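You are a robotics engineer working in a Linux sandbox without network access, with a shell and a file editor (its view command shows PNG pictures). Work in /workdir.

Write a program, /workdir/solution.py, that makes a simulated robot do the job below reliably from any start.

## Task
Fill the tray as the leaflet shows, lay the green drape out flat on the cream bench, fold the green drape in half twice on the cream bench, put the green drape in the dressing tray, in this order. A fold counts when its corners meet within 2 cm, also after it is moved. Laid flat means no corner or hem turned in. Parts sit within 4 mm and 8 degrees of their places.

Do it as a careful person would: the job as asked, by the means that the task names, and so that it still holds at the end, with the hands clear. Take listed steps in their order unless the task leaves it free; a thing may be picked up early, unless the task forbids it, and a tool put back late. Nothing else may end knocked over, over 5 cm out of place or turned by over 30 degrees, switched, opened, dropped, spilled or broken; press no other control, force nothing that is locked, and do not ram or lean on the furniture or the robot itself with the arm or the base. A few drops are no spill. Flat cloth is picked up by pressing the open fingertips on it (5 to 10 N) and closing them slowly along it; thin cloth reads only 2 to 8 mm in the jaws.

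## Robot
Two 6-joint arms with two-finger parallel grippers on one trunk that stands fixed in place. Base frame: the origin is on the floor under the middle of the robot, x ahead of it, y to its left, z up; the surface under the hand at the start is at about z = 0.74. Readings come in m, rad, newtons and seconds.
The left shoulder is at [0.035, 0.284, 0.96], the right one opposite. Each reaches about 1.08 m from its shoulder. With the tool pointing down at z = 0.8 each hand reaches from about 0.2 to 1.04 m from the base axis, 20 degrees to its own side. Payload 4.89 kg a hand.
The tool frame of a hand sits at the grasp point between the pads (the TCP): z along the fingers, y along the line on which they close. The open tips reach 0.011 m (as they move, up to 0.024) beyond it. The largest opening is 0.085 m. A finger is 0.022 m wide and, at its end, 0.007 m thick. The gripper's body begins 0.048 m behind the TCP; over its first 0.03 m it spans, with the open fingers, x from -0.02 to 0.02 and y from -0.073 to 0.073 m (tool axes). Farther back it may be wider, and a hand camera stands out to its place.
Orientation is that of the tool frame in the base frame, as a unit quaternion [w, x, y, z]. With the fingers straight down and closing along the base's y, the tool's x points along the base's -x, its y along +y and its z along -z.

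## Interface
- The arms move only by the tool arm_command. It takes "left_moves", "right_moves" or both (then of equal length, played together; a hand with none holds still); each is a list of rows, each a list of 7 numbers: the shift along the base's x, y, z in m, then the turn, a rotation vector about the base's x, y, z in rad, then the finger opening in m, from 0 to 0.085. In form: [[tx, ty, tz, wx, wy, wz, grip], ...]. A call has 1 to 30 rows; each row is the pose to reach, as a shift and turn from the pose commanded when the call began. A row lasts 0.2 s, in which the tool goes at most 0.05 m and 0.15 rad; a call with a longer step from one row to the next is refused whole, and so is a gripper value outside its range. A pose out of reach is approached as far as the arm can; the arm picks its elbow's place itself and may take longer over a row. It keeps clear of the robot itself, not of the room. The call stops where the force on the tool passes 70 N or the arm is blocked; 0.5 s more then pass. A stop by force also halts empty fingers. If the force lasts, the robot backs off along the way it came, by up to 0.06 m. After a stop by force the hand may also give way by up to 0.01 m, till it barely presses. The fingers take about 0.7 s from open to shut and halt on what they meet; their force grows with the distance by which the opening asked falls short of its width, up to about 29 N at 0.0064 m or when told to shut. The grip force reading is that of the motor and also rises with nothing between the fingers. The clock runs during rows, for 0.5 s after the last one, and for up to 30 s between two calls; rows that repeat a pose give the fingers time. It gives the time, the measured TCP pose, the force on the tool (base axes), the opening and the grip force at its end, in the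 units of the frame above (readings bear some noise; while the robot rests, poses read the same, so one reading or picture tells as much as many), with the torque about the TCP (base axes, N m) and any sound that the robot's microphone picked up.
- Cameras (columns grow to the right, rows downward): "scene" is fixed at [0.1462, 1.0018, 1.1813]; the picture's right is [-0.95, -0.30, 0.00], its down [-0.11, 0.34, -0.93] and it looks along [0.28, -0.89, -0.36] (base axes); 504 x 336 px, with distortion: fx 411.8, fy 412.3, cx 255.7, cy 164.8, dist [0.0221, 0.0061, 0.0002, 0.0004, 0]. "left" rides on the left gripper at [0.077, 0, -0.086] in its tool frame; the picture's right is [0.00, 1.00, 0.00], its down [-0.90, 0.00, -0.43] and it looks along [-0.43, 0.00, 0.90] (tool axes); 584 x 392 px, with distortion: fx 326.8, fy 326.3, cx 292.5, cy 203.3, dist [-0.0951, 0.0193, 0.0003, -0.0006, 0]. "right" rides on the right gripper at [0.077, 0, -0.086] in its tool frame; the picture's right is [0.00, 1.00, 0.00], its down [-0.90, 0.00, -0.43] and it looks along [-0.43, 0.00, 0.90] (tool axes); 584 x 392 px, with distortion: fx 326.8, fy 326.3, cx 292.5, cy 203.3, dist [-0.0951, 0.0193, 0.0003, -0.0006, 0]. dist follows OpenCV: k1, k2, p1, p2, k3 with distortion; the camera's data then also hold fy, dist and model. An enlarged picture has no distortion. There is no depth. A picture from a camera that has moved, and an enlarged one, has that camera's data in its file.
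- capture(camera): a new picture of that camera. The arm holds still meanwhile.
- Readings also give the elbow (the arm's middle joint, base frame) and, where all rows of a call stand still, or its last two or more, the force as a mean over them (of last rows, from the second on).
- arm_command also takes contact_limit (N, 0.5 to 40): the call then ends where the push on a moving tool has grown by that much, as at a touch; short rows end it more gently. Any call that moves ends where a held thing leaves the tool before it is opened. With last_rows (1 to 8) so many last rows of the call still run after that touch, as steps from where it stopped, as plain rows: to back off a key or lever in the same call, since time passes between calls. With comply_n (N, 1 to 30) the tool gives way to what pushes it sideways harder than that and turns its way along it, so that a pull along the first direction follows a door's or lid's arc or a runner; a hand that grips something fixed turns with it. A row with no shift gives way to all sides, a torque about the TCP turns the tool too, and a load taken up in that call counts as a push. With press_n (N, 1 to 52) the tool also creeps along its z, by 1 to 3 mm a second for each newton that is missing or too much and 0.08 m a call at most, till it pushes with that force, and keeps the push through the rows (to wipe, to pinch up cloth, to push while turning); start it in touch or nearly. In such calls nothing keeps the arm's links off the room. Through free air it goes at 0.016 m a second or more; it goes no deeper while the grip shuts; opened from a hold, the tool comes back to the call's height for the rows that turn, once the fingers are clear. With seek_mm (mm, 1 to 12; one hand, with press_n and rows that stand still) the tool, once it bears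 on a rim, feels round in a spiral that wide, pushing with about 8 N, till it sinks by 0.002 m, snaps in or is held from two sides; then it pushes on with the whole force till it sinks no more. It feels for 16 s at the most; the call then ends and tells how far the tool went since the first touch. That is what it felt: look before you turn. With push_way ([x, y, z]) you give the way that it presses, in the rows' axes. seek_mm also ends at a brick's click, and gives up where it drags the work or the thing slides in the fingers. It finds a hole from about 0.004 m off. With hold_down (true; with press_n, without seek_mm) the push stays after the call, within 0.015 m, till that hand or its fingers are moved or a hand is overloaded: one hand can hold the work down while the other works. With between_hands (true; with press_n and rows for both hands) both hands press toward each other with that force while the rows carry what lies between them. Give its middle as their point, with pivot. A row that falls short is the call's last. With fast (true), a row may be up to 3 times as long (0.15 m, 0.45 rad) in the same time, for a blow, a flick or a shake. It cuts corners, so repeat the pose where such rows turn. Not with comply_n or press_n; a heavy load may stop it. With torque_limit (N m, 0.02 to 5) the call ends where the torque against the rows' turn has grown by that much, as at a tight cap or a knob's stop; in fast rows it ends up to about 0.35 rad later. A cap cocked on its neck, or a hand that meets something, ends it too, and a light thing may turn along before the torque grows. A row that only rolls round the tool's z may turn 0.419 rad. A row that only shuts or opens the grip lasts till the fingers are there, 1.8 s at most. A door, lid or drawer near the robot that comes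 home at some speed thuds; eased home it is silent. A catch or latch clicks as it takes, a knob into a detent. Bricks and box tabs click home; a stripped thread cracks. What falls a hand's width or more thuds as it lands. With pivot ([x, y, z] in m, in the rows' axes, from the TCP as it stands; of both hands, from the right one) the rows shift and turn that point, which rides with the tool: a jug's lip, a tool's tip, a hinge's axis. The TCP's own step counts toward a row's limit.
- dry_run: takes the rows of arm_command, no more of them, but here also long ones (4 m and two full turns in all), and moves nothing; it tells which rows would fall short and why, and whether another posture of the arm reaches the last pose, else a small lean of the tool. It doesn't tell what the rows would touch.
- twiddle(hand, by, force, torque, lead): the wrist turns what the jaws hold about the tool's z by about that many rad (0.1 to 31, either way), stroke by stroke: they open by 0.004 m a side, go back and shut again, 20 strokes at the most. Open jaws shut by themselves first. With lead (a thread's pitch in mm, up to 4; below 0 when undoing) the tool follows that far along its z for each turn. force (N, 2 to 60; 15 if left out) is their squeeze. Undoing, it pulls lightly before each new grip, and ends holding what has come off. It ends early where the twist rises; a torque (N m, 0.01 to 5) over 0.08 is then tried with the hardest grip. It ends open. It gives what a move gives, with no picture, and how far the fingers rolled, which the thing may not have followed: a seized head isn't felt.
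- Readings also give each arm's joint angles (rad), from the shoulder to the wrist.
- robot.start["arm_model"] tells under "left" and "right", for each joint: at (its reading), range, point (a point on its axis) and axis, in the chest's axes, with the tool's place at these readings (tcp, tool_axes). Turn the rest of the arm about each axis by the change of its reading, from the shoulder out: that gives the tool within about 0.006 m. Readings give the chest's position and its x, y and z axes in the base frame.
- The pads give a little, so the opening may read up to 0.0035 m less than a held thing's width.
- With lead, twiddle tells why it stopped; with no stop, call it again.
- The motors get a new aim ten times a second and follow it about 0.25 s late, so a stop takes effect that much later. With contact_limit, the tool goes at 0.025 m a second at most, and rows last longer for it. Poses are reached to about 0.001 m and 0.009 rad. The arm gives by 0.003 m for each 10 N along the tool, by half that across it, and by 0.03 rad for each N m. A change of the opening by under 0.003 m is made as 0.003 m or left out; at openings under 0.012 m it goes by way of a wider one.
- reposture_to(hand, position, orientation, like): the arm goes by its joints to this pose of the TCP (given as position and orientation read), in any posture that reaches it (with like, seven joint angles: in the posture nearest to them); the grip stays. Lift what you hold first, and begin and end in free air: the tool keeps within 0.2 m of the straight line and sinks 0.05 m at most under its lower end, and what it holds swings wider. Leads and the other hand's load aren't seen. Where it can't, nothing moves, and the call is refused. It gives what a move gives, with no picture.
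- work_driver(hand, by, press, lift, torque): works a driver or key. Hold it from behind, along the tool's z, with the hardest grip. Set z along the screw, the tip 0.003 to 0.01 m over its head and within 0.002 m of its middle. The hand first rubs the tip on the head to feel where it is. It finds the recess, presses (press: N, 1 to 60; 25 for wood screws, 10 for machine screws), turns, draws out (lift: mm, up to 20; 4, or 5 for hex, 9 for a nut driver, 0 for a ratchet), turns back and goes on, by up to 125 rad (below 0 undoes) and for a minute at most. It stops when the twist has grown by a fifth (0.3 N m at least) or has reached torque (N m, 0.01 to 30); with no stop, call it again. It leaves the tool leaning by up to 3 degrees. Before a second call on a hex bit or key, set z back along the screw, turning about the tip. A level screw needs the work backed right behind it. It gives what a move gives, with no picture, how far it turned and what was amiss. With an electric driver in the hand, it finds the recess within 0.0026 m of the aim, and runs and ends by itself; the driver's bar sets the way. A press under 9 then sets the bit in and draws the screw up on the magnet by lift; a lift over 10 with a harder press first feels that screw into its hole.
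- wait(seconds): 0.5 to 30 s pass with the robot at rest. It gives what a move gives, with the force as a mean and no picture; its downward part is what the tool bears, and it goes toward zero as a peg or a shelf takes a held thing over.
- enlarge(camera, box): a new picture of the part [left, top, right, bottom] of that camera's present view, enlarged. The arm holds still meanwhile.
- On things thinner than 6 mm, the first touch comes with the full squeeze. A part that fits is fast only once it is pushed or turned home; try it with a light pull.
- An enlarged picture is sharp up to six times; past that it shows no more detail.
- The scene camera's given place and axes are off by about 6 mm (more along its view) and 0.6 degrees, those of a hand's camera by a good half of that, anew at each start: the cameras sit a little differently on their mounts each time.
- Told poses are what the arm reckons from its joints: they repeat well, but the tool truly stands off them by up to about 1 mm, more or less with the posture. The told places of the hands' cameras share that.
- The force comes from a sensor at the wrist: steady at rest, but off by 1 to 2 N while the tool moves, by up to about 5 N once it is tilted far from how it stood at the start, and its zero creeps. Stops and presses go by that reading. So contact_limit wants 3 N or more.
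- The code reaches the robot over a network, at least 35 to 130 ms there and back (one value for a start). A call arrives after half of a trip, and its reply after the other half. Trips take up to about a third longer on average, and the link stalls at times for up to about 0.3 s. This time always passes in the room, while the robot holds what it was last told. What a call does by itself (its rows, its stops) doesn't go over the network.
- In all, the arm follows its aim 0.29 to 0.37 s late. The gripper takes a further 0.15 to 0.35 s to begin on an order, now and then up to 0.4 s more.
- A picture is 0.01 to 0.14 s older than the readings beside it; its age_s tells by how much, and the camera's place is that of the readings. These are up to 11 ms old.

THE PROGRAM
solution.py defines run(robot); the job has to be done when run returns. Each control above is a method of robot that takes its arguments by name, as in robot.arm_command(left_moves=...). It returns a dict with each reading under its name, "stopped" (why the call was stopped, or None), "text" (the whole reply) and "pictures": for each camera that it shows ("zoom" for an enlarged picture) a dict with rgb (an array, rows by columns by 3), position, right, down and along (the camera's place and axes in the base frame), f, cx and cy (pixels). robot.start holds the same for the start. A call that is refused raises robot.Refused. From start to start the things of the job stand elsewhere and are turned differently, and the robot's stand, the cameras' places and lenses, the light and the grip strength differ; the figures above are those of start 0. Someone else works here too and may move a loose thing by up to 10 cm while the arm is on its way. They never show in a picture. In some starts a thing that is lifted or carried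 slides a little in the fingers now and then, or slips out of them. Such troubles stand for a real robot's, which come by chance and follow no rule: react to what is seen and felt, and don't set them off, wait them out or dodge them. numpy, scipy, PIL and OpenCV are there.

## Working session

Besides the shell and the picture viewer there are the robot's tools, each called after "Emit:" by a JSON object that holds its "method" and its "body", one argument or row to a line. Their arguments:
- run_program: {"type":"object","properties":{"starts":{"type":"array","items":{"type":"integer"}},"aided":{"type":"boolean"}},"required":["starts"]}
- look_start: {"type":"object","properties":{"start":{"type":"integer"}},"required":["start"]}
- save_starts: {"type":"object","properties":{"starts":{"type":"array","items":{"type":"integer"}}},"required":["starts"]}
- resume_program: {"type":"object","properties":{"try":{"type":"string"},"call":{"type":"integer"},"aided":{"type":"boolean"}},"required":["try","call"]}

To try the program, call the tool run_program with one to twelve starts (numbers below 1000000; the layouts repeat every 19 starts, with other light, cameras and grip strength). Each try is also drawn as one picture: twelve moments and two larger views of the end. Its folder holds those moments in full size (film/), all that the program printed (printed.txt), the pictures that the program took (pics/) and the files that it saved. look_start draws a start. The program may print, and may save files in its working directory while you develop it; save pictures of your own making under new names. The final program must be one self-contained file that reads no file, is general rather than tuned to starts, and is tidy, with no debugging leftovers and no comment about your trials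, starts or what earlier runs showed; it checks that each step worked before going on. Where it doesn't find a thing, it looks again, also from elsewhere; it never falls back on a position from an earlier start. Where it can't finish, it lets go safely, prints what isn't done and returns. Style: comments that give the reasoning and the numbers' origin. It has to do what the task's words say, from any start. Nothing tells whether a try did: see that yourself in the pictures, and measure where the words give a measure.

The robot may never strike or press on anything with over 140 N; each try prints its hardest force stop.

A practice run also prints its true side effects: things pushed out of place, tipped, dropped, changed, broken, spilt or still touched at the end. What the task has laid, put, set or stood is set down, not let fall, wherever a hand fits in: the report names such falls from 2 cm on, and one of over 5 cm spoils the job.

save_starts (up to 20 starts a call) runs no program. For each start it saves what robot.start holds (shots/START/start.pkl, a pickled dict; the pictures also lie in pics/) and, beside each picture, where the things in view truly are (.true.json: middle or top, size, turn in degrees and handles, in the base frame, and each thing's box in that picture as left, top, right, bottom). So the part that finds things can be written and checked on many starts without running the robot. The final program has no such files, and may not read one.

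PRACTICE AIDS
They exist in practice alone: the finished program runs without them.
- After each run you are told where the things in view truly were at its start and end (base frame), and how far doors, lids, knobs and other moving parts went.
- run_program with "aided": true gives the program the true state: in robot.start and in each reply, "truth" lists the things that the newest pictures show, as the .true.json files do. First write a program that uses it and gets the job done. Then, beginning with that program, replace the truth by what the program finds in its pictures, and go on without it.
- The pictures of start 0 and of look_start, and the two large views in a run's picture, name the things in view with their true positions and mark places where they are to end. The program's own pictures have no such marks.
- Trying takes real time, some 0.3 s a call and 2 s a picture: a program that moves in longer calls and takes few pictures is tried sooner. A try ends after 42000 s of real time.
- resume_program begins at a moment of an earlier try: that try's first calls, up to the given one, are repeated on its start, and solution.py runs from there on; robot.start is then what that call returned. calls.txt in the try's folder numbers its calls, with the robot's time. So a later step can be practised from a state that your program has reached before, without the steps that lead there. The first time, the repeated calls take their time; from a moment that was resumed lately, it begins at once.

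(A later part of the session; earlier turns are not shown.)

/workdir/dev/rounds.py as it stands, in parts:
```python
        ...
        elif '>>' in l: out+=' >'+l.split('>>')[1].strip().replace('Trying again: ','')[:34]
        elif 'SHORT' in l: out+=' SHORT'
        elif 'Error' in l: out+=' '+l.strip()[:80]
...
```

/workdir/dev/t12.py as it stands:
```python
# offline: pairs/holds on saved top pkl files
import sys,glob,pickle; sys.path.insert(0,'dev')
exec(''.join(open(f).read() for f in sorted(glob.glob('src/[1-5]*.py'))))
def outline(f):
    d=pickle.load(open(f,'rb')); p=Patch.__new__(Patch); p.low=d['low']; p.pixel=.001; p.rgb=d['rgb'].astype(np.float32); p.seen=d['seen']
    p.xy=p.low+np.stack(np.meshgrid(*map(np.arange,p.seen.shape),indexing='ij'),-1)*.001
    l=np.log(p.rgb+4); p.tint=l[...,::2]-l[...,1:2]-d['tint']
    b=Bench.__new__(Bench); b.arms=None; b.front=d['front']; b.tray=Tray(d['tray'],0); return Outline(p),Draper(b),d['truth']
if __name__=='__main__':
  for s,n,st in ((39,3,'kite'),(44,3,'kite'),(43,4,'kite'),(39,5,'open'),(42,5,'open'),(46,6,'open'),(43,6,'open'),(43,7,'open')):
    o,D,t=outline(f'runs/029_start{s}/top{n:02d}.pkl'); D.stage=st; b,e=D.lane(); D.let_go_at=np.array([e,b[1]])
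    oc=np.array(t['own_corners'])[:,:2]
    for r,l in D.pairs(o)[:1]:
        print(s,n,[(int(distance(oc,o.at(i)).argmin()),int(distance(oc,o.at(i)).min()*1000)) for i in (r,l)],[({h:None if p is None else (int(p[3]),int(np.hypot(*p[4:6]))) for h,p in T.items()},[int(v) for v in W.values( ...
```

Emit:
{"method": "run_program", "body": {
  "starts": [160,161,163,164,166,168,170,172,174,176,177,178],
  "aided": true
}}

```text
start 160: the program ran to its end; ended at 1591 s after 840 calls; force stops 0; side effects: none; picture: runs/068_start160/film.png
truly, at the start (base frame, m): steel gallipot middle [0.563, 0.042, 0.76], turned 68.0 degrees; steel gallipot middle [0.539, -0.19, 0.76], turned 112.0 degrees; small iodine vial middle [0.552, -0.042, 0.779], turned -107.0 degrees; small spirit vial middle [0.534, -0.306, 0.779], turned 164.0 degrees; capped suture tube middle [0.499, -0.391, 0.778], turned -130.0 degrees; green drape middle [0.751, 0.179, 0.759], its own corners [[0.721, 0.19, 0.741], [0.663, 0.083, 0.741], [0.805, 0.194, 0.741], [0.801, 0.321, 0.741]], 26% lying open; cream bench top [0.823, 0.021, 0.74], turned -90.0 degrees; dressing tray top [0.723, -0.164, 0.744], turned -90.0 degrees; dressing tray middle [0.723, -0.224, 0.751], turned -90.0 degrees; leaflet middle [0.986, -0.192, 0.873], turned -94.0 degrees
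truly, at the end (base frame, m): steel gallipot middle [0.715, -0.336, 0.764], turned 3.0 degrees; steel gallipot middle [0.634, -0.337, 0.764], turned 112.0 degrees; small iodine vial middle [0.805, -0.33, 0.783], turned -107.0 degrees; small spirit vial middle [0.805, -0.391, 0.783], turned 134.0 degrees; capped suture tube middle [0.676, -0.396, 0.782], turned -130.0 degrees; green drape middle [0.676, 0.226, 0.741], its own corners [[0.484, 0.426, 0.741], [0.875, 0.411, 0.741], [0.869, 0.031, 0.743], [0.482, 0.032, 0.744]], 98% lying open; cream bench top [0.823, 0.021, 0.74], turned -90.0 degrees; dressing tray top [0.723, -0.164, 0.744], turned -90.0 degrees; dressing tray middle [0.723, -0.224, 0.751], turned -90.0 degrees; folded teal scrub top middle [0.678, 0.856, 0.769], turned -89.0 degrees

start 161: the program ran to its end; ended at 953 s after 574 calls; force stops 0; side effects: drape on the floor; picture: runs/068_start161/film.png
truly, at the start (base frame, m): steel gallipot middle [0.55, 0.109, 0.76], turned 178.0 degrees; steel gallipot middle [0.506, -0.066, 0.76], turned -47.0 degrees; small iodine vial middle [0.53, -0.286, 0.779], turned -87.0 degrees; small spirit vial middle [0.524, -0.367, 0.779], turned -137.0 degrees; capped suture tube middle [0.471, -0.181, 0.778], turned 142.0 degrees; green drape middle [0.792, 0.314, 0.759], its own corners [[0.761, 0.328, 0.741], [0.665, 0.262, 0.741], [0.854, 0.296, 0.742], [0.937, 0.405, 0.749]], 25% lying open; cream bench top [0.823, 0.071, 0.74], turned -90.0 degrees; dressing tray top [0.723, -0.114, 0.744], turned -90.0 degrees; dressing tray middle [0.723, -0.174, 0.751], turned -90.0 degrees
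truly, at the end (base frame, m): steel gallipot middle [0.715, -0.285, 0.764], turned 178.0 degrees; steel gallipot middle [0.635, -0.287, 0.764], turned -51.0 degrees; small iodine vial middle [0.806, -0.279, 0.783], turned -117.0 degrees; small spirit vial middle [0.805, -0.339, 0.783], turned -137.0 degrees; capped suture tube middle [0.676, -0.346, 0.782], turned 141.0 degrees; green drape middle [0.429, 0.116, 0.018], its own corners [[0.401, 0.115, 0.001], [0.453, -0.014, 0.001], [0.361, -0.041, 0.001], [0.399, 0.104, 0.001]], 20% lying open; cream bench top [0.823, 0.071, 0.74], turned -90.0 degrees; dressing tray top [0.723, -0.114, 0.744], turned -90.0 degrees; dressing tray middle [0.723, -0.174, 0.751], turned -90.0 degrees

start 163: the program ran to its end; ended at 690 s after 392 calls; force stops 0; side effects: none; picture: runs/068_start163/film.png
truly, at the start (base frame, m): steel gallipot middle [0.431, -0.102, 0.76], turned 106.0 degrees; steel gallipot middle [0.43, -0.22, 0.76], turned -153.0 degrees; small iodine vial middle [0.491, -0.577, 0.779], turned 115.0 degrees; small spirit vial middle [0.488, 0.017, 0.779], turned 5.0 degrees; capped suture tube middle [0.44, -0.325, 0.778], turned 85.0 degrees; green drape middle [0.611, 0.233, 0.762], its own corners [[0.576, 0.243, 0.741], [0.535, 0.129, 0.741], [0.673, 0.241, 0.741], [0.669, 0.36, 0.746]], 25% lying open; cream bench top [0.723, -0.079, 0.74], turned -90.0 degrees; dressing tray top [0.623, -0.264, 0.744], turned -90.0 degrees; dressing tray middle [0.623, -0.324, 0.751], turned -90.0 degrees; leaflet middle [0.919, -0.354, 0.873], turned -94.0 degrees
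truly, at the end (base frame, m): steel gallipot middle [0.615, -0.436, 0.764], turned 47.0 degrees; steel gallipot middle [0.534, -0.436, 0.764], turned -153.0 degrees; small iodine vial middle [0.704, -0.428, 0.783], turned 55.0 degrees; small spirit vial middle [0.705, -0.49, 0.783], turned 6.0 degrees; capped suture tube middle [0.575, -0.496, 0.782], turned 85.0 degrees; green drape middle [0.618, -0.256, 0.747], its own corners [[0.519, -0.342, 0.745], [0.515, -0.337, 0.749], [0.512, -0.335, 0.747], [0.512, -0.34, 0.745]], 26% lying open; cream bench top [0.723, -0.079, 0.74], turned -90.0 degrees; dressing tray top [0.623, -0.264, 0.744], turned -90.0 degrees; dressing tray middle [0.623, -0.324, 0.751], turned -90.0 degrees; folded teal scrub top middle [0.578, 0.756, 0.769], turned -89.0 degrees; folded teal scrub top middle [0.574, 0.746, 0.749], turned -91.0 degrees

start 164: the program ran to its end; ended at 1454 s after 754 calls; force stops 0; side effects: none; picture: runs/068_start164/film.png
truly, at the start (base frame, m): steel gallipot middle [0.572, 0.138, 0.76], turned -59.0 degrees; small iodine vial middle [0.508, -0.358, 0.779], turned -26.0 degrees; small spirit vial middle [0.541, -0.259, 0.779], turned 47.0 degrees; capped suture tube middle [0.535, -0.203, 0.778], turned 141.0 degrees; green drape middle [0.768, 0.276, 0.759], its own corners [[0.731, 0.294, 0.741], [0.702, 0.167, 0.741], [0.809, 0.306, 0.741], [0.783, 0.422, 0.743]], 25% lying open; cream bench top [0.823, 0.021, 0.74], turned -90.0 degrees; dressing tray top [0.723, -0.164, 0.744], turned -90.0 degrees; dressing tray middle [0.723, -0.224, 0.751], turned -90.0 degrees; leaflet middle [1.066, -0.229, 0.873], turned -90.0 degrees
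truly, at the end (base frame, m): steel gallipot middle [0.714, -0.335, 0.764], turned -59.0 degrees; steel gallipot middle [0.635, -0.336, 0.764], turned -150.0 degrees; small iodine vial middle [0.805, -0.329, 0.783], turned -26.0 degrees; small spirit vial middle [0.805, -0.389, 0.783], turned 77.0 degrees; capped suture tube middle [0.676, -0.396, 0.782], turned 138.0 degrees; green drape middle [0.762, 0.249, 0.748], its own corners [[0.893, 0.033, 0.746], [0.706, 0.313, 0.762], [0.564, 0.228, 0.751], [0.651, 0.278, 0.758]], 32% lying open; cream bench top [0.823, 0.021, 0.74], turned -90.0 degrees; dressing tray top [0.723, -0.164, 0.744], turned -90.0 degrees; dressing tray middle [0.723, -0.224, 0.751], turned -90.0 degrees; folded teal scrub top middle [0.678, 0.856, 0.769], turned -89.0 degrees

start 166: the program ran to its end; ended at 1384 s after 744 calls; force stops 0; side effects: none; picture: runs/068_start166/film.png
truly, at the start (base frame, m): steel gallipot middle [0.555, 0.014, 0.76], turned -87.0 degrees; steel gallipot middle [0.534, -0.113, 0.76], turned -171.0 degrees; small iodine vial middle [0.59, -0.22, 0.779], turned -134.0 degrees; small spirit vial middle [0.581, -0.381, 0.779], turned 108.0 degrees; capped suture tube middle [0.671, -0.559, 0.778], turned 95.0 degrees; green drape middle [0.775, 0.186, 0.759], its own corners [[0.744, 0.192, 0.741], [0.673, 0.105, 0.741], [0.831, 0.192, 0.741], [0.82, 0.318, 0.741]], 24% lying open; cream bench top [0.873, -0.079, 0.74], turned -90.0 degrees; dressing tray top [0.773, -0.264, 0.744], turned -90.0 degrees; dressing tray middle [0.773, -0.324, 0.751], turned -90.0 degrees
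truly, at the end (base frame, m): steel gallipot middle [0.763, -0.437, 0.764], turned -89.0 degrees; steel gallipot middle [0.684, -0.438, 0.764], turned -178.0 degrees; small iodine vial middle [0.854, -0.43, 0.783], turned -135.0 degrees; small spirit vial middle [0.854, -0.49, 0.783], turned 108.0 degrees; capped suture tube middle [0.724, -0.496, 0.782], turned 5.0 degrees; green drape middle [0.72, 0.067, 0.745], its own corners [[0.945, -0.055, 0.761], [0.698, 0.163, 0.742], [0.489, 0.08, 0.741], [0.561, -0.043, 0.741]], 50% lying open; cream bench top [0.873, -0.079, 0.74], turned -90.0 degrees; dressing tray top [0.773, -0.264, 0.744], turned -90.0 degrees; folded teal scrub top middle [0.728, 0.756, 0.769], turned -89.0 degrees; dressing tray middle [0.773, -0.324, 0.751], turned -90.0 degrees; folded teal scrub top middle [0.724, 0.746, 0.749], turned -91.0 degrees

start 168: the program ran to its end; ended at 1554 s after 791 calls; force stops 0; side effects: none; picture: runs/068_start168/film.png
truly, at the start (base frame, m): steel gallipot middle [0.604, 0.097, 0.76], turned 107.0 degrees; steel gallipot middle [0.539, -0.127, 0.76], turned 37.0 degrees; small iodine vial middle [0.591, -0.233, 0.779], turned 74.0 degrees; small spirit vial middle [0.592, -0.327, 0.779], turned 146.0 degrees; capped suture tube middle [0.558, -0.425, 0.778], turned 32.0 degrees; green drape middle [0.796, 0.28, 0.759], its own corners [[0.767, 0.298, 0.741], [0.683, 0.207, 0.741], [0.845, 0.278, 0.741], [0.877, 0.404, 0.741]], 25% lying open; cream bench top [0.873, 0.021, 0.74], turned -90.0 degrees; dressing tray top [0.773, -0.164, 0.744], turned -90.0 degrees; dressing tray middle [0.773, -0.224, 0.751], turned -90.0 degrees
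truly, at the end (base frame, m): steel gallipot middle [0.765, -0.336, 0.764], turned 107.0 degrees; steel gallipot middle [0.685, -0.337, 0.764], turned 37.0 degrees; small iodine vial middle [0.856, -0.329, 0.783], turned 103.0 degrees; small spirit vial middle [0.854, -0.39, 0.783], turned 146.0 degrees; capped suture tube middle [0.725, -0.397, 0.782], turned 32.0 degrees; green drape middle [0.722, 0.21, 0.741], its own corners [[0.539, 0.002, 0.741], [0.519, 0.395, 0.741], [0.909, 0.411, 0.741], [0.929, 0.033, 0.741]], 98% lying open; cream bench top [0.873, 0.021, 0.74], turned -90.0 degrees; dressing tray top [0.773, -0.164, 0.744], turned -90.0 degrees; dressing tray middle [0.773, -0.224, 0.751], turned -90.0 degrees

start 170: the program ran to its end; ended at 1487 s after 849 calls; force stops 0; side effects: none; picture: runs/068_start170/film.png
truly, at the start (base frame, m): steel gallipot middle [0.48, -0.016, 0.76], turned 55.0 degrees; steel gallipot middle [0.481, -0.232, 0.76], turned -99.0 degrees; small iodine vial middle [0.424, -0.434, 0.779], turned 113.0 degrees; small spirit vial middle [0.465, -0.313, 0.779], turned 127.0 degrees; capped suture tube middle [0.457, -0.531, 0.778], turned 26.0 degrees; green drape middle [0.729, 0.156, 0.757], its own corners [[0.701, 0.182, 0.741], [0.603, 0.114, 0.741], [0.78, 0.139, 0.741], [0.832, 0.289, 0.747]], 30% lying open; cream bench top [0.773, -0.079, 0.74], turned -90.0 degrees; dressing tray top [0.673, -0.264, 0.744], turned -90.0 degrees; dressing tray middle [0.673, -0.324, 0.751], turned -90.0 degrees
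truly, at the end (base frame, m): steel gallipot middle [0.665, -0.435, 0.764], turned 55.0 degrees; steel gallipot middle [0.585, -0.436, 0.764], turned -129.0 degrees; small iodine vial middle [0.756, -0.429, 0.783], turned 113.0 degrees; small spirit vial middle [0.754, -0.489, 0.783], turned 127.0 degrees; capped suture tube middle [0.625, -0.496, 0.782], turned 26.0 degrees; green drape middle [0.714, 0.145, 0.748], its own corners [[0.757, 0.238, 0.741], [0.487, 0.096, 0.743], [0.83, -0.065, 0.741], [0.794, 0.246, 0.741]], 58% lying open; cream bench top [0.773, -0.079, 0.74], turned -90.0 degrees; dressing tray top [0.673, -0.264, 0.744], turned -90.0 degrees; dressing tray middle [0.673, -0.324, 0.751], turned -90.0 degrees; folded teal scrub top middle [0.628, 0.756, 0.769], turned -89.0 degrees; folded teal scrub top middle [0.624, 0.746, 0.749], turned -91.0 degrees

start 172: the program ran to its end; ended at 1441 s after 760 calls; force stops 0; side effects: none; picture: runs/068_start172/film.png
truly, at the start (base frame, m): steel gallipot middle [0.472, -0.16, 0.76], turned 6.0 degrees; steel gallipot middle [0.632, -0.009, 0.76], turned 158.0 degrees; small iodine vial middle [0.533, -0.578, 0.779], turned 17.0 degrees; small spirit vial middle [0.481, -0.363, 0.779], turned 121.0 degrees; capped suture tube middle [0.463, -0.49, 0.778], turned -35.0 degrees; green drape middle [0.678, 0.186, 0.757], its own corners [[0.643, 0.194, 0.741], [0.578, 0.095, 0.741], [0.752, 0.19, 0.741], [0.732, 0.347, 0.741]], 30% lying open; cream bench top [0.773, -0.079, 0.74], turned -90.0 degrees; dressing tray top [0.673, -0.264, 0.744], turned -90.0 degrees; dressing tray middle [0.673, -0.324, 0.751], turned -90.0 degrees
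truly, at the end (base frame, m): steel gallipot middle [0.664, -0.436, 0.764], turned 6.0 degrees; steel gallipot middle [0.585, -0.436, 0.764], turned 158.0 degrees; small iodine vial middle [0.755, -0.429, 0.783], turned -12.0 degrees; small spirit vial middle [0.754, -0.49, 0.783], turned 121.0 degrees; capped suture tube middle [0.625, -0.496, 0.782], turned -35.0 degrees; green drape middle [0.625, 0.119, 0.742], its own corners [[0.428, -0.07, 0.741], [0.791, -0.067, 0.741], [0.829, 0.303, 0.746], [0.441, 0.321, 0.748]], 98% lying open; cream bench top [0.773, -0.079, 0.74], turned -90.0 degrees; dressing tray top [0.673, -0.264, 0.744], turned -90.0 degrees; dressing tray middle [0.673, -0.324, 0.751], turned -90.0 degrees

start 174: the program ran to its end; ended at 1531 s after 768 calls; force stops 0; side effects: none; picture: runs/068_start174/film.png
truly, at the start (base frame, m): steel gallipot middle [0.468, -0.236, 0.76], turned 76.0 degrees; steel gallipot middle [0.518, 0.091, 0.76], turned -18.0 degrees; small iodine vial middle [0.459, -0.097, 0.779], turned -156.0 degrees; small spirit vial middle [0.445, -0.309, 0.779], turned -91.0 degrees; capped suture tube middle [0.445, -0.388, 0.778], turned 128.0 degrees; green drape middle [0.756, 0.19, 0.758], its own corners [[0.719, 0.195, 0.741], [0.669, 0.096, 0.741], [0.821, 0.205, 0.744], [0.828, 0.334, 0.749]], 24% lying open; cream bench top [0.773, -0.029, 0.74], turned -90.0 degrees; dressing tray top [0.673, -0.214, 0.744], turned -90.0 degrees; dressing tray middle [0.673, -0.274, 0.751], turned -90.0 degrees
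truly, at the end (base frame, m): steel gallipot middle [0.584, -0.386, 0.764], turned 47.0 degrees; steel gallipot middle [0.664, -0.386, 0.764], turned -18.0 degrees; small iodine vial middle [0.754, -0.38, 0.783], turned -156.0 degrees; small spirit vial middle [0.755, -0.44, 0.783], turned -152.0 degrees; capped suture tube middle [0.626, -0.447, 0.782], turned 128.0 degrees; green drape middle [0.63, 0.177, 0.741], its own corners [[0.831, 0.363, 0.741], [0.445, 0.373, 0.751], [0.434, -0.019, 0.741], [0.812, -0.006, 0.75]], 97% lying open; cream bench top [0.773, -0.029, 0.74], turned -90.0 degrees; dressing tray top [0.673, -0.214, 0.744], turned -90.0 degrees; dressing tray middle [0.673, -0.274, 0.751], turned -90.0 degrees; folded teal scrub top middle [0.628, 0.806, 0.769], turned -89.0 degrees; folded teal scrub top middle [0.624, 0.796, 0.749], turned -91.0 degrees

start 176: the program ran to its end; ended at 1470 s after 697 calls; force stops 0; side effects: none; picture: runs/068_start176/film.png
truly, at the start (base frame, m): steel gallipot middle [0.686, 0.054, 0.76], turned 71.0 degrees; steel gallipot middle [0.778, 0.012, 0.76], turned -133.0 degrees; small iodine vial middle [0.606, -0.401, 0.779], turned -44.0 degrees; small spirit vial middle [0.585, -0.138, 0.779], turned 14.0 degrees; capped suture tube middle [0.58, -0.229, 0.778], turned -174.0 degrees; green drape middle [0.86, 0.192, 0.759], its own corners [[0.828, 0.191, 0.741], [0.78, 0.088, 0.741], [0.897, 0.2, 0.741], [0.899, 0.336, 0.741]], 24% lying open; cream bench top [0.923, -0.029, 0.74], turned -90.0 degrees; dressing tray top [0.823, -0.214, 0.744], turned -90.0 degrees; dressing tray middle [0.823, -0.274, 0.751], turned -90.0 degrees
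truly, at the end (base frame, m): steel gallipot middle [0.816, -0.387, 0.764], turned 71.0 degrees; steel gallipot middle [0.736, -0.385, 0.764], turned -133.0 degrees; small iodine vial middle [0.907, -0.38, 0.783], turned -45.0 degrees; small spirit vial middle [0.906, -0.44, 0.783], turned -17.0 degrees; capped suture tube middle [0.777, -0.447, 0.782], turned -172.0 degrees; green drape middle [0.766, 0.141, 0.742], its own corners [[0.572, 0.281, 0.741], [0.94, 0.321, 0.742], [0.963, -0.046, 0.743], [0.575, -0.05, 0.745]], 90% lying open; cream bench top [0.923, -0.029, 0.74], turned -90.0 degrees; dressing tray top [0.825, -0.214, 0.744], turned -90.0 degrees; dressing tray middle [0.825, -0.274, 0.751], turned -90.0 degrees

start 177: the program ran to its end; ended at 582 s after 316 calls; force stops 0; side effects: none; picture: runs/068_start177/film.png
truly, at the start (base frame, m): steel gallipot middle [0.425, 0.161, 0.76], turned -1.0 degrees; steel gallipot middle [0.411, -0.149, 0.76], turned 3.0 degrees; small iodine vial middle [0.563, -0.436, 0.779], turned -26.0 degrees; small spirit vial middle [0.545, 0.09, 0.779], turned 99.0 degrees; capped suture tube middle [0.42, -0.409, 0.778], turned 87.0 degrees; green drape middle [0.671, 0.283, 0.76], its own corners [[0.646, 0.302, 0.741], [0.572, 0.205, 0.741], [0.724, 0.28, 0.741], [0.749, 0.397, 0.741]], 23% lying open; cream bench top [0.723, 0.071, 0.74], turned -90.0 degrees; dressing tray top [0.623, -0.114, 0.744], turned -90.0 degrees; dressing tray middle [0.623, -0.174, 0.751], turned -90.0 degrees
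truly, at the end (base frame, m): steel gallipot middle [0.534, -0.285, 0.764], turned 0.0 degrees; steel gallipot middle [0.615, -0.285, 0.764], turned 2.0 degrees; small iodine vial middle [0.704, -0.279, 0.783], turned -86.0 degrees; small spirit vial middle [0.705, -0.339, 0.783], turned 39.0 degrees; capped suture tube middle [0.575, -0.346, 0.782], turned 87.0 degrees; green drape middle [0.625, -0.109, 0.748], its own corners [[0.529, -0.204, 0.754], [0.525, -0.2, 0.748], [0.526, -0.195, 0.746], [0.529, -0.193, 0.745]], 27% lying open; cream bench top [0.723, 0.071, 0.74], turned -90.0 degrees; dressing tray top [0.623, -0.114, 0.744], turned -90.0 degrees; dressing tray middle [0.623, -0.174, 0.751], turned -90.0 degrees

start 178: the program ran to its end; ended at 1428 s after 796 calls; force stops 0; side effects: none; picture: runs/068_start178/film.png
truly, at the start (base frame, m): steel gallipot middle [0.612, 0.103, 0.76], turned -48.0 degrees; steel gallipot middle [0.642, 0.018, 0.76], turned -84.0 degrees; small iodine vial middle [0.625, -0.15, 0.779], turned -102.0 degrees; small spirit vial middle [0.6, -0.312, 0.779], turned -147.0 degrees; capped suture tube middle [0.594, -0.23, 0.778], turned 150.0 degrees; green drape middle [0.828, 0.314, 0.758], its own corners [[0.8, 0.34, 0.741], [0.72, 0.244, 0.741], [0.877, 0.313, 0.741], [0.908, 0.449, 0.741]], 26% lying open; cream bench top [0.923, 0.071, 0.74], turned -90.0 degrees; dressing tray top [0.823, -0.114, 0.744], turned -90.0 degrees; dressing tray middle [0.823, -0.174, 0.751], turned -90.0 degrees
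truly, at the end (base frame, m): steel gallipot middle [0.734, -0.287, 0.764], turned -52.0 degrees; steel gallipot middle [0.814, -0.287, 0.764], turned -54.0 degrees; small iodine vial middle [0.905, -0.28, 0.783], turned -132.0 degrees; small spirit vial middle [0.905, -0.34, 0.783], turned 153.0 degrees; capped suture tube middle [0.775, -0.347, 0.782], turned 150.0 degrees; green drape middle [0.823, -0.108, 0.747], its own corners [[0.721, -0.193, 0.747], [0.722, -0.194, 0.746], [0.726, -0.198, 0.745], [0.728, -0.199, 0.75]], 26% lying open; cream bench top [0.923, 0.071, 0.74], turned -90.0 degrees; dressing tray top [0.823, -0.114, 0.744], turned -90.0 degrees; dressing tray middle [0.823, -0.174, 0.751], turned -90.0 degrees
```

```bash
cd /workdir; sed -i "s/        elif 'SHORT' in l/        elif 'CURL' in l or 'GAP' in l: out+=' '+l.split('] ',1)[1].strip().replace(' true ','\/').replace(' ','')[:18]\n        elif 'SHORT' in l/; s/\[:34\]/.replace('the fingers did not take the cloth as they should','miss').replace('the load slipped out of the fingers','slip')[:34]/" dev/rounds.py; python3 dev/rounds.py '068*' | cut -c1-700
```

```text
160: | 2h 0.25 p2.4 | 3k 0.48 p2.4,2.8 | 4o 0.54 p2.0,3.2 | 5o 0.86 p0.0,2.4 >miss | 6o 0.85 p8.4,6.0 | 7o 0.83 p6.4,2.4
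   8 open 0.99 [390,376,391,391] f8 s0.7 d[387,389,391,391] CURL3.3/1.0 p2.8,2.8
   9 halv 0.50 [194,384,193,391] f9 s-1.8 d[4,8] >FORCED p2.4,2.4 | 10o 0.59 p3.6,4.4 | 11o 0.89 p0.0,2.4 >miss | 12o 0.87 p3.2,3.2
   13 open 0.98 [389,370,393,392] f7 s5.2 d[375,389,391,392] CURL13.2/9.0 p2.4,2.4
   14 open 0.98 [390,373,390,392] f8 s2.9 d[386,388,390,392] CURL2.9/1.0 p2.8,2.4
   15 halv 0.50 [194,384,192,395] f9 s-1.5 d[1,9] p4.0 p3.6 p3.6,3.6
   16 quar 0.25 [197,192,197,196] f4 s3.2 d[20] GAP22.1/(20.7,[20. p2.4 | 17k 0.40 p2.0,2.4 | 18o 0.53 p2.8,2.8
   19 open 0.97 [394,372,381,392] f10 s2.5 d[379,391,393,397] CURL2.9/1.0 p2.0,3.6
   20 halv 0.49 [198,384,189,391] f8 s3.9 d[9,15] p3.6 p3.2 p3.2,3.6
   21 quar 0.25 [196,192,195,194] f14 s2.9 d[21] GAP22.3/(21.7,[18. p2.8 | 22k 0.33 p4.4,6.4 >miss | 23k 0.32 p3.6,3.2 >miss | 24k 0.31 p3.2,3.2 | 25o 0.36 p2.4 | 26k 0.46 p2.4,2.4 | 27o 0.77 p4.4,4.8
   28 open 0.97 [387,362,392,396] f15 s14.9 d[375,378,389,397] p4.4,2.4
   29 open 0.96 [387,361,385,399] f14 s11.4 d[337,377,391,394] p2.4,4.4 >Not done: the drape does not lie f END t 1591.4 real 6474
161: | 2h 0.24 p0.0 >miss | 3h 0.24 p2.4 | 4k 0.47 p1.9,2.7 | 5o 0.70 p7.3,4.1 | 6o 0.79 p2.7,3.5 | 7o 0.82 p5.1,2.7
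   8 open 0.98 [389,372,392,392] f7 s4.4 d[384,389,390,397] CURL2.8/1.0 p3.2,2.4
   9 halv 0.49 [194,385,193,391] f6 s0.6 d[2,6] >FORCED p2.4,2.7 | 10o 0.65 p8.4,2.7 | 11o 0.87 p2.7,4.1
   12 open 0.97 [391,370,386,391] f7 s0.6 d[379,389,391,396] CURL6.8/5.0 p2.4,2.4
   13 halv 0.49 [194,383,191,392] f7 s-2.5 d[4,7] p5.1 p5.1 p5.1,3.2
   14 quar 0.25 [200,191,197,197] f6 s3.3 d[23] GAP26.8/(23.3,[16. p1.9 >slip >the drape is not to be seen whole >the drape is not to be seen whole >the drape is not to be seen whole >the drape is not to be seen whole >the drape is not to be seen whole >the drape is not to be seen whole >the drape is not to be seen whole >the drape is not to be seen whole >the drape is not to be seen whole >the drape is not to be seen whole >the drape is not to be seen whole >the drape is not to be seen whole >the drape is not to be seen whole >the drape is not to be seen whole >the drape is not to be seen whole >Not done: the drape does not lie f END t 952.5 real 3351
163: >the fingers missed the first galli | 2h 0.24 p2.0 | 3k 0.52 p2.0,2.5 | 4o 0.72 p2.5,2.5
   5 open 0.96 [384,363,392,391] f8 s6.3 d[370,390,392,397] p2.7,4.5
   6 open 0.97 [388,370,386,390] f6 s0.3 d[384,389,390,397] CURL5.0/1.0 p2.5,2.5
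   7 halv 0.49 [194,383,190,390] f7 s-4.2 d[4,6] >FORCED p4.0,2.0 | 8o 0.46 p2.5,2.5
   9 open 0.97 [387,374,389,386] f6 s-0.9 d[385,387,388,394] CURL5.4/1.0 p2.7,2.5
   10 halv 0.49 [195,383,190,390] f7 s-2.2 d[5,6] p3.5 p3.5 p3.5,4.5
   11 quar 0.25 [193,192,197,195] f4 s5.1 d[8] GAP7.1/(8.1,[7.0,6 p7.5,8.5
   12 pack 0.26 [202,197,199,200] f5 s3.0 d[10] GAP8.3/(10.1,[7.0, >The tray is filled and holds the f END t 690.2 real 2618
164: | 2h 0.24 p1.5 >miss | 3h 0.25 p5.3 >miss | 4h 0.25 p3.5 | 5k 0.23 p6.4,8.4 >miss | 6k 0.23 p5.9,7.7 >miss | 7k 0.22 p2.0,4.0 | 8o 0.41 p2.0 >slip | 9h 0.36 p3.3 | 10k 0.45 p2.4,3.3 | 11o 0.34 p2.4 | 12k 0.33 p4.0,3.3 >miss | 13k 0.33 p6.4,3.3 >miss | 14k 0.32 p2.4,4.4 | 15o 0.72 p8.4,5.3
   16 open 0.98 [397,367,383,398] f17 s9.1 d[341,377,388,391] p2.4,2.4
   17 open 0.99 [389,374,395,396] f9 s3.4 d[374,387,388,388] CURL4.1/1.0 p2.9,2.9
   18 halv 0.50 [194,385,195,397] f10 s-0.5 d[1,15] >FORCED p4.0,2.4 | 19o 0.47 p4.8,2.9 | 20o 0.31 p2.4 | 21k 0.24 p3.3,2.9 >miss | 22k 0.24 p3.3,2.4 >miss | 23k 0.24 p2.4,3.5 | 24o 0.38 p2.9 | 25k 0.36 p2.9,3.3 | 26o 0.32 p3.5 | 27k 0.39 p3.3,3.3 >miss | 28k 0.38 p3.5,3.5 >miss | 29k 0.38 p4.8,3.3 >Not done: the drape does not lie f END t 1454.1 real 6507
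166: >the fingers missed the first galli | 2h 0.24 p2.0 | 3k 0.43 p2.3,3.2 | 4o 0.53 >the drape has moved | 5o 0.53 >the drape has moved | 6o 0.53 p12.1,2.3 | 7o 0.82 p3.6,1.3 >miss | 8o 0.80 p2.9,2.3 | 9o 0.91 p1.6,6.5 >miss | 10o 0.91 p4.9,2.3
   11 open 0.97 [391,364,390,397] f30 s25.2 d[364,365,384,387] p2.9,2.9
   12 open 0.97 [392,368,386,395] f9 s-2.5 d[370,386,390,395] p3.6,2.9
   13 open 0.94 [391,356,390,370] f16 s4.3 d[365,375,380,388] p3.2,2.9
   14 open 0.98 [388,378,391,391] f10 s-5.7 d[374,386,389,391] p2.9,0.0 >miss
   15 open 0.98 [376,386,396,386] f10 s-5.1 d[368,387,390,393] p2.9,5.9
   16 open 0.99 [390,372,395,395] f12 s15.9 d[370,388,389,394] p2.3,2.9
   17 open 0.98 [390,373,391,393] f16 s-12.0 d[369,375,391,394] p2.3,2.9
   18 open 0.96 [390,366,390,395] f34 s27.9 d[352,357,386,395] p2.3,2.3
   19 open 0.98 [390,375,390,392] f9 s-3.6 d[377,390,391,391] p2.3,3.2 >slip | 20h 0.15 p8.8 >miss | 21h 0.15 p5.6 | 22k 0.36 p2.3,2.9 | 23o 0.57 p10.1,2.9 | 24o 0.50 p4.3,3.6
   25 open 0.95 [390,367,377,393] f33 s29.5 d[313,342,386,392] p2.9,2.9
   26 open 0.99 [393,379,390,391] f7 s2.9 d[378,389,391,391] CURL3.5/1.0 p2.9,2.9
   27 halv 0.50 [196,386,190,393] f7 s-2.3 d[6,8] >FORCED p4.3,4.0 >miss | 28m 0.49 p8.5,9.2 >miss | 29m 0.48 p2.0,2.3 >Not done: the drape does not lie f END t 1383.9 real 5546
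168: | 2h 0.24 p2.0 | 3k 0.42 p2.0,2.8 | 4o 0.59 p3.6,0.0 >miss | 5o 0.59 p3.6,8.0 | 6o 0.81 p8.4,3.2 | 7o 0.91 p0.0,2.8 >miss | 8o 0.91 p2.8,2.4
   9 open 0.96 [390,362,389,393] f10 s9.5 d[362,388,392,393] p2.4,3.2
   10 open 0.97 [385,368,393,391] f9 s-0.4 d[383,386,390,394] CURL5.9/1.0 p2.4,2.4
   11 halv 0.50 [195,384,192,390] f7 s-0.8 d[6,7] >FORCED p4.8,2.4 | 12o 0.46 p4.4,2.4 | 13o 0.51 p2.4 | 14k 0.44 p2.8,4.0 | 15o 0.29 p2.0 | 16k 0.27 p4.4,2.8 >miss | 17k 0.25 p4.0,3.2 >miss | 18k 0.25 p4.8,4.0 | 19o 0.24 p2.0 | 20k 0.19 p5.2,2.4 >miss | 21k 0.20 p4.0,3.6 >miss | 22k 0.20 p4.8,2.8 | 23o 0.36 p2.0,2.4
   24 open 0.96 [390,368,377,389] f10 s-7.8 d[380,382,392,393] p2.4,4.0
   25 open 0.98 [387,375,393,388] f8 s8.1 d[383,388,390,392] p3.6,3.2
   26 open 0.97 [389,369,388,392] f7 s-1.9 d[377,390,391,396] CURL9.1/4.0 p2.4,2.4
   27 halv 0.50 [197,383,192,392] f6 s-3.3 d[5,7] p4.0 p3.6 p3.6,2.4 >miss
   28 halv 0.46 [198,340,191,381] f16 s-2.4 d[10,15] p2.0,2.0 | 29o 0.52 p2.8,2.8 >Not done: the drape does not lie f END t 1553.9 real 6605
170: | 2h 0.29 p0.0 >miss | 3h 0.29 p4.0 | 4k 0.35 p4.0,3.3 >miss | 5k 0.34 p3.5,4.4 >miss | 6k 0.33 p3.5,4.8 | 7o 0.50 p4.8,2.4 | 8o 0.75 p3.5,2.4 | 9o 0.79 p3.5,2.9
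   10 open 0.98 [390,373,393,393] f20 s12.8 d[378,379,388,389] p2.9,2.9
   11 open 0.97 [389,369,391,395] f10 s-8.3 d[374,375,390,394] p0.0,2.4 >miss
   12 open 0.98 [383,377,388,394] f8 s-3.1 d[370,384,387,390] p2.4,2.4
   13 open 0.98 [388,375,387,391] f10 s6.3 d[378,380,390,395] CURL7.2/2.0 p2.4,2.4
   14 halv 0.50 [195,384,193,396] f10 s1.4 d[7,14] >FORCED p3.5,3.5 >miss | 15m 0.48 p4.4,7.9 >miss | 16m 0.46 p0.0,3.5 >miss | 17m 0.45 p4.8,5.3 >miss | 18m 0.45 p2.4 | 19k 0.39 p2.0,2.4 | 20o 0.53 p2.4,2.4
   21 open 0.99 [390,374,392,393] f6 s-1.9 d[384,388,389,395] CURL5.7/1.0 p2.4,2.4
   22 halv 0.50 [197,384,193,393] f6 s-3.3 d[9,10] p3.5 p3.5 p3.5,4.0
   23 quar 0.25 [197,188,198,202] f8 s2.8 d[15] GAP14.5/(15.7,[10. p6.8,11.2 >miss
   24 quar 0.25 [196,189,197,201] f6 s2.7 d[14] GAP13.3/(14.9,[9.0 p7.3,5.3
   25 pack 0.26 [202,193,198,209] f10 s3.5 d[18] GAP20.1/(19.0,[10. p4.8 >miss | 26h 0.27 p2.4 | 27k 0.33 p4.8,4.0 >miss | 28k 0.32 p2.0,4.4 | 29o 0.46 p4.0,2.0 >Not done: the drape does not lie f END t 1486.8 real 6353
172: | 2h 0.29 p2.6 | 3k 0.38 p6.3,2.3 >miss | 4k 0.37 p2.3,2.6 | 5o 0.74 p2.6,2.6
   6 open 0.96 [396,356,381,398] f20 s1.8 d[340,378,388,396] p4.0,3.6
   7 open 0.99 [392,372,392,393] f10 s-4.8 d[363,378,387,393] p2.6,2.6
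   8 open 0.98 [393,371,384,394] f12 s15.0 d[363,371,388,392] p2.3,3.3
   9 open 0.98 [390,371,393,394] f13 s-4.0 d[360,386,391,393] p0.7,2.6 >miss
   10 open 0.99 [392,378,392,392] f10 s1.5 d[381,384,386,392] CURL12.8/1.0 p2.6,3.3
   11 open 0.98 [382,374,397,394] f8 s5.2 d[378,382,392,393] CURL4.3/1.0 p2.3,2.3
   12 halv 0.50 [196,385,193,396] f12 s1.6 d[6,11] p3.6,3.3 >miss | 13m 0.49 p4.3,4.0 >miss | 14m 0.49 p5.0,0.0 >miss | 15m 0.49 p3.3,3.6 >miss | 16m 0.49 p4.3 | 17k 0.33 p2.6,2.6 | 18o 0.38 p2.3 | 19k 0.31 p0.0,2.0 >miss | 20k 0.30 p4.0,3.6 >miss | 21k 0.28 p3.6,2.6 | 22o 0.77 p6.9,2.3 | 23o 0.86 p7.9,4.0
   24 open 0.96 [390,364,387,394] f17 s21.7 d[360,376,388,389] p3.3,2.3
   25 open 0.99 [392,374,394,393] f10 s-6.5 d[361,377,389,394] p4.0,3.3
   26 open 0.97 [394,364,384,392] f9 s4.3 d[372,387,390,393] p2.3,6.9
   27 open 0.98 [390,371,392,393] f8 s-9.8 d[376,377,389,396] p7.9,2.3
   28 open 0.97 [390,365,391,395] f27 s25.2 d[353,370,390,394] p2.3,3.6
   29 open 0.98 [392,371,392,394] f10 s-4.1 d[356,377,387,394] p0.3,2.3 >miss >Not done: the drape does not lie f END t 1440.6 real 5941
174: | 2h 0.23 p2.1 | 3k 0.49 p2.1,2.1 | 4o 0.74 p3.6,2.7 | 5o 0.88 p2.1,2.3 | 6o 0.87 p2.7,3.6
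   7 open 0.97 [391,369,390,393] f27 s14.5 d[340,369,390,394] p3.2,6.1
   8 open 0.98 [389,372,393,392] f9 s-1.7 d[380,390,393,393] CURL9.3/1.0 p2.7,4.4
   9 open 0.98 [389,375,390,390] f7 s3.7 d[385,389,390,396] CURL5.7/1.0 p2.3,2.3
   10 halv 0.50 [197,385,192,396] f10 s1.2 d[7,9] >FORCED p2.3,2.3 | 11o 0.50 p3.6,2.7 | 12o 0.87 p3.2,3.2
   13 open 0.98 [389,370,390,391] f11 s-7.6 d[363,377,388,393] p6.1,2.3
   14 open 0.97 [394,368,385,391] f10 s7.0 d[355,386,389,395] CURL6.8/2.0 p2.3,2.3
   15 halv 0.50 [193,382,195,396] f9 s1.3 d[6,17] p4.0 p4.0 p4.0,3.6
   16 quar 0.25 [197,187,197,206] f8 s4.5 d[32] GAP32.6/(32.5,[27. p4.4 | 17k 0.36 p4.4,2.3 >miss | 18k 0.35 p4.0,2.7 >miss | 19k 0.35 p3.6,2.3 | 20o 0.34 p0.0 >miss | 21h 0.36 p2.7 | 22k 0.32 p3.2,2.7 | 23o 0.63 p4.0,2.7 | 24o 0.83 p3.6,4.0
   25 open 0.97 [384,373,394,389] f13 s9.5 d[373,374,385,387] p3.6,3.6
   26 open 0.98 [385,372,393,392] f8 s-6.3 d[370,379,384,392] p3.6,4.0
   27 open 0.98 [389,373,391,392] f11 s12.8 d[366,380,386,392] p2.7,2.7
   28 open 0.98 [390,375,390,391] f15 s-5.7 d[376,382,385,386] p2.7,2.3
   29 open 0.98 [388,372,393,391] f15 s9.1 d[373,377,382,386] p2.7,3.2 >Not done: the drape does not lie f END t 1531.3 real 6346
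176: | 2h 0.23 p2.0 | 3k 0.39 p2.0,2.0 | 4o 0.30 p2.4 | 5k 0.36 p2.0,2.9 | 6o 0.59 p4.0,2.0 | 7o 0.77 p2.9,4.8 | 8o 0.79 p4.0,3.5
   9 open 0.96 [387,368,388,386] f9 s1.2 d[383,387,389,396] CURL8.1/4.0 p2.9,2.9
   10 halv 0.49 [191,379,193,389] f9 s0.3 d[7,7] >FORCED p2.4,5.3 >miss | 11m 0.47 p3.5,3.5 >miss | 12m 0.44 p2.4,4.4 >miss | 13m 0.46 p4.4,3.5 >miss | 14m 0.46 p2.4 | 15k 0.32 p3.5,2.4 >miss | 16k 0.31 p4.8,2.9 >miss | 17k 0.31 p2.4,2.9 | 18o 0.33 p10.8 >miss | 19h 0.33 p9.2 >miss | 20h 0.33 p8.8 | 21k 0.40 p4.4,2.4 >miss | 22k 0.39 p2.9,2.4 | 23o 0.54 p3.3,2.9 | 24o 0.77 p2.0,2.4
   25 open 0.96 [387,368,381,392] f18 s-7.4 d[377,378,385,386] p0.0,2.4 >miss
   26 open 0.95 [372,379,385,388] f18 s-8.3 d[369,378,381,387] p4.8,4.0 | 27o 0.90 p4.4,0.9 >miss | 28o 0.89 p6.4,4.0 | 29o 0.92 p2.9,4.4 >Not done: the drape does not lie f END t 1469.6 real 6111
177: | 2h 0.23 p3.2 | 3k 0.42 p2.1,2.8 | 4o 0.64 p3.8,2.1 | 5o 0.86 p2.8,2.4 | 6o 0.88 p2.4,3.2
   7 open 1.00 [393,374,396,395] f9 s2.8 d[376,385,389,392] CURL5.7/6.0 p2.4,2.4
   8 halv 0.51 [197,390,194,392] f9 s-0.2 d[7,16] p3.8 p3.5 p3.5,4.9
   9 quar 0.26 [196,193,201,200] f6 s4.3 d[16] GAP11.4/(16.1,[11. p7.3,5.9
   10 pack 0.26 [201,195,199,206] f6 s-0.9 d[14] GAP14.8/(14.2,[4.0 >The tray is filled and holds the f END t 582.5 real 2310
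178: >the fingers missed the second gall | 2h 0.25 p2.1 | 3k 0.46 p3.2,2.5 | 4o 0.68 p4.0,2.9
   5 open 1.00 [389,375,398,395] f9 s3.5 d[378,390,391,397] CURL0.4/1.0 p2.5,2.9
   6 halv 0.50 [194,387,196,394] f6 s-0.2 d[6,7] >FORCED p2.9,4.0 >miss | 7m 0.48 p4.4,3.2 | 8o 0.51 p6.8,2.9
   9 open 0.98 [394,371,387,393] f8 s5.1 d[370,388,389,394] CURL0.2/1.0 p2.5,2.9
   10 halv 0.50 [195,386,192,393] f10 s-1.9 d[2,6] p4.7 p4.4 p4.4,5.1
   11 quar 0.25 [200,187,195,198] f5 s2.2 d[128] GAP7.5/(128.7,[127 p10.8,5.1
   12 pack 0.26 [202,194,201,206] f13 s-5.3 d[29] GAP31.4/(29.1,[21. p4.0 | 13k 0.38 p4.0,2.9 >miss | 14k 0.37 p6.1,2.9 >miss | 15k 0.37 p2.9,2.5 | 16o 0.33 p2.9 | 17k 0.54 p3.6,3.2 >miss | 18k 0.51 p4.0,3.6 >miss | 19k 0.52 p3.6,2.5 | 20o 0.51 p3.6,2.9 | 21o 0.83 p2.9,6.8
   22 open 0.99 [389,374,394,393] f10 s-5.2 d[376,385,389,393] p3.2,2.9
   23 open 0.99 [393,367,394,397] f9 s11.2 d[368,390,390,393] p2.9,6.5
   24 open 0.99 [389,374,395,395] f10 s1.1 d[372,390,390,396] CURL0.8/1.0 p2.9,2.9
   25 halv 0.50 [195,387,192,395] f7 s-0.5 d[2,5] p5.1 p5.1 p5.1,7.2
   26 quar 0.25 [198,193,197,196] f3 s4.5 d[9] GAP9.8/(9.2,[7.0,7 p10.4,12.3 >miss
   27 quar 0.25 [198,192,192,196] f4 s4.8 d[9] GAP9.3/(9.2,[6.0,7 p4.0,7.2
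   28 pack 0.26 [200,194,197,199] f5 s4.8 d[9] GAP12.0/(9.7,[7.0, >The tray is filled and holds the f END t 1428.2 real 5695
```

```bash
cd /workdir && cat dev/t29.py; python3 dev/t29.py '068*' | cut -c1-220
```

```text
exec(open('dev/t12.py').read().split("if __name__")[0])
import re
for r in sorted(glob.glob('runs/'+sys.argv[1])):
    L=open(r+'/log.txt').read()
    V={int(m[1]):m[2] for m in re.finditer(r'VIEW (\d+) (\w+)',L)}
    for n,st in V.items():
        if st=='halved' and V[n-1]!='halved':
            o,D,t=outline(f'{r}/top{n:02d}.pkl'); o0,_,t0=outline(f'{r}/top{n-1:02d}.pkl')
            c0=np.array(t0['own_corners']); c=np.array(t['own_corners'])
            idx=np.argsort(c0[:,1]); R=sorted(idx[:2],key=lambda i:c0[i,0]); Lf=sorted(idx[2:],key=lambda i:c0[i,0])
            f=lambda v:str(np.round(v*1000).astype(int).tolist()).replace(' ','')
            out=f"{r[-3:]} {n:2d} flat s{o0.shear()*1000:5.1f} | far-near: R {f(c[R[1]]-c[R[0]]):12s} L {f(c[Lf[1]]-c[Lf[0]]):12s} halved {f(o.sides())} f{o.flaw()*1000:.1f}"
            order=[R[1],R[0],Lf[0],Lf[1]]
            for k in (1,2,3):
                if V.get(n+k) in('quartered','packed'):
                    q=np.array(outline(f'{r}/top{n+k:02d}.pkl')[2]['own_corners'])[order]; q[:,:2]-=q[1,:2].copy(); q[:,2]-=.74
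                    out+=f"\n          {V[n+k][:4]} Rf,Rn,Ln,Lf {f(q)} D{max(distance(a,b) for a in q for b in q)*1000:.0f}"
                else: break
            print(out)
160  9 flat s  1.0 | far-near: R [0,-4,-8]    L [2,4,-1]     halved [195,385,193,391] f9.7
160 15 flat s  3.1 | far-near: R [3,-5,-8]    L [1,0,-1]     halved [195,384,192,395] f9.5
          quar Rf,Rn,Ln,Lf [[-20,5,1],[0,0,1],[-17,6,5],[-20,5,3]] D21
160 20 flat s  2.5 | far-near: R [7,-6,0]     L [-15,-3,-1]  halved [198,384,190,392] f8.6
          quar Rf,Rn,Ln,Lf [[-18,12,1],[0,0,3],[-15,9,4],[-17,8,2]] D22
161  9 flat s  4.3 | far-near: R [2,-4,-4]    L [1,-2,-1]    halved [194,386,193,392] f7.2
161 13 flat s  0.6 | far-near: R [4,1,-2]     L [4,3,-5]     halved [194,383,191,393] f8.0
          quar Rf,Rn,Ln,Lf [[-16,17,1],[0,0,1],[-6,0,12],[-10,3,4]] D23
163  7 flat s  0.4 | far-near: R [5,1,-4]     L [4,2,-2]     halved [194,384,190,391] f7.3
163 10 flat s -0.9 | far-near: R [5,0,-1]     L [5,3,-2]     halved [195,383,190,391] f7.8
          quar Rf,Rn,Ln,Lf [[-7,4,1],[0,0,1],[-4,-2,5],[-6,0,2]] D8
          pack Rf,Rn,Ln,Lf [[-7,2,5],[0,0,5],[-4,5,9],[-7,7,7]] D10
164 18 flat s  3.4 | far-near: R [0,-8,-13]   L [0,-1,-1]    halved [194,386,196,398] f10.4
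166 27 flat s  3.0 | far-near: R [3,1,-6]     L [3,8,-1]     halved [196,387,191,394] f7.7
168 11 flat s -0.6 | far-near: R [6,0,-2]     L [5,5,0]      halved [196,384,193,391] f8.0
168 27 flat s -1.8 | far-near: R [5,3,-1]     L [5,3,-5]     halved [197,384,193,393] f6.8
170 14 flat s  6.0 | far-near: R [10,-8,-6]   L [6,-4,-3]    halved [195,385,194,396] f10.9
170 22 flat s -1.7 | far-near: R [9,2,0]      L [7,7,-3]     halved [197,385,194,394] f6.7
          quar Rf,Rn,Ln,Lf [[-8,7,4],[0,0,1],[-2,-7,8],[-10,-1,5]] D16
          quar Rf,Rn,Ln,Lf [[-8,7,4],[0,0,1],[-2,-6,8],[-9,0,5]] D15
          pack Rf,Rn,Ln,Lf [[-7,6,11],[0,0,5],[-7,16,10],[-10,16,7]] D19
172 12 flat s  5.3 | far-near: R [7,-9,0]     L [3,-5,-2]    halved [196,385,194,397] f12.6
174 10 flat s  3.7 | far-near: R [7,-6,0]     L [4,-5,-3]    halved [198,385,192,396] f10.3
174 15 flat s  7.1 | far-near: R [2,-6,-1]    L [8,-10,-12]  halved [194,382,195,396] f9.3
          quar Rf,Rn,Ln,Lf [[-26,10,1],[0,0,6],[-26,11,11],[-27,18,8]] D33
176 10 flat s  1.2 | far-near: R [-1,-2,-7]   L [3,-1,-7]    halved [191,380,194,390] f9.2
177  8 flat s  2.8 | far-near: R [-1,-6,-15]  L [4,-1,-6]    halved [198,391,195,393] f9.7
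          quar Rf,Rn,Ln,Lf [[-8,2,2],[0,0,1],[-11,-4,12],[-10,-4,4]] D16
          pack Rf,Rn,Ln,Lf [[-3,-2,6],[0,0,5],[0,-11,14],[-4,-7,8]] D14
178  6 flat s  3.5 | far-near: R [2,-3,-5]    L [6,-3,-3]    halved [194,388,196,395] f6.9
178 10 flat s  5.0 | far-near: R [1,-1,-2]    L [6,0,-1]     halved [195,386,192,394] f10.3
          quar Rf,Rn,Ln,Lf [[-126,-26,1],[0,0,1],[-125,-23,3],[-127,-20,2]] D129
          pack Rf,Rn,Ln,Lf [[-12,-9,6],[0,0,5],[8,-22,5],[-13,-2,7]] D29
178 25 flat s  1.1 | far-near: R [5,2,-2]     L [2,1,-1]     halved [196,387,193,395] f7.7
          quar Rf,Rn,Ln,Lf [[-6,7,1],[0,0,1],[-6,1,5],[-7,3,2]] D9
          quar Rf,Rn,Ln,Lf [[-6,7,1],[0,0,1],[-5,1,5],[-6,3,2]] D9
          pack Rf,Rn,Ln,Lf [[-4,4,6],[0,0,5],[2,-1,10],[-5,5,7]] D10
```

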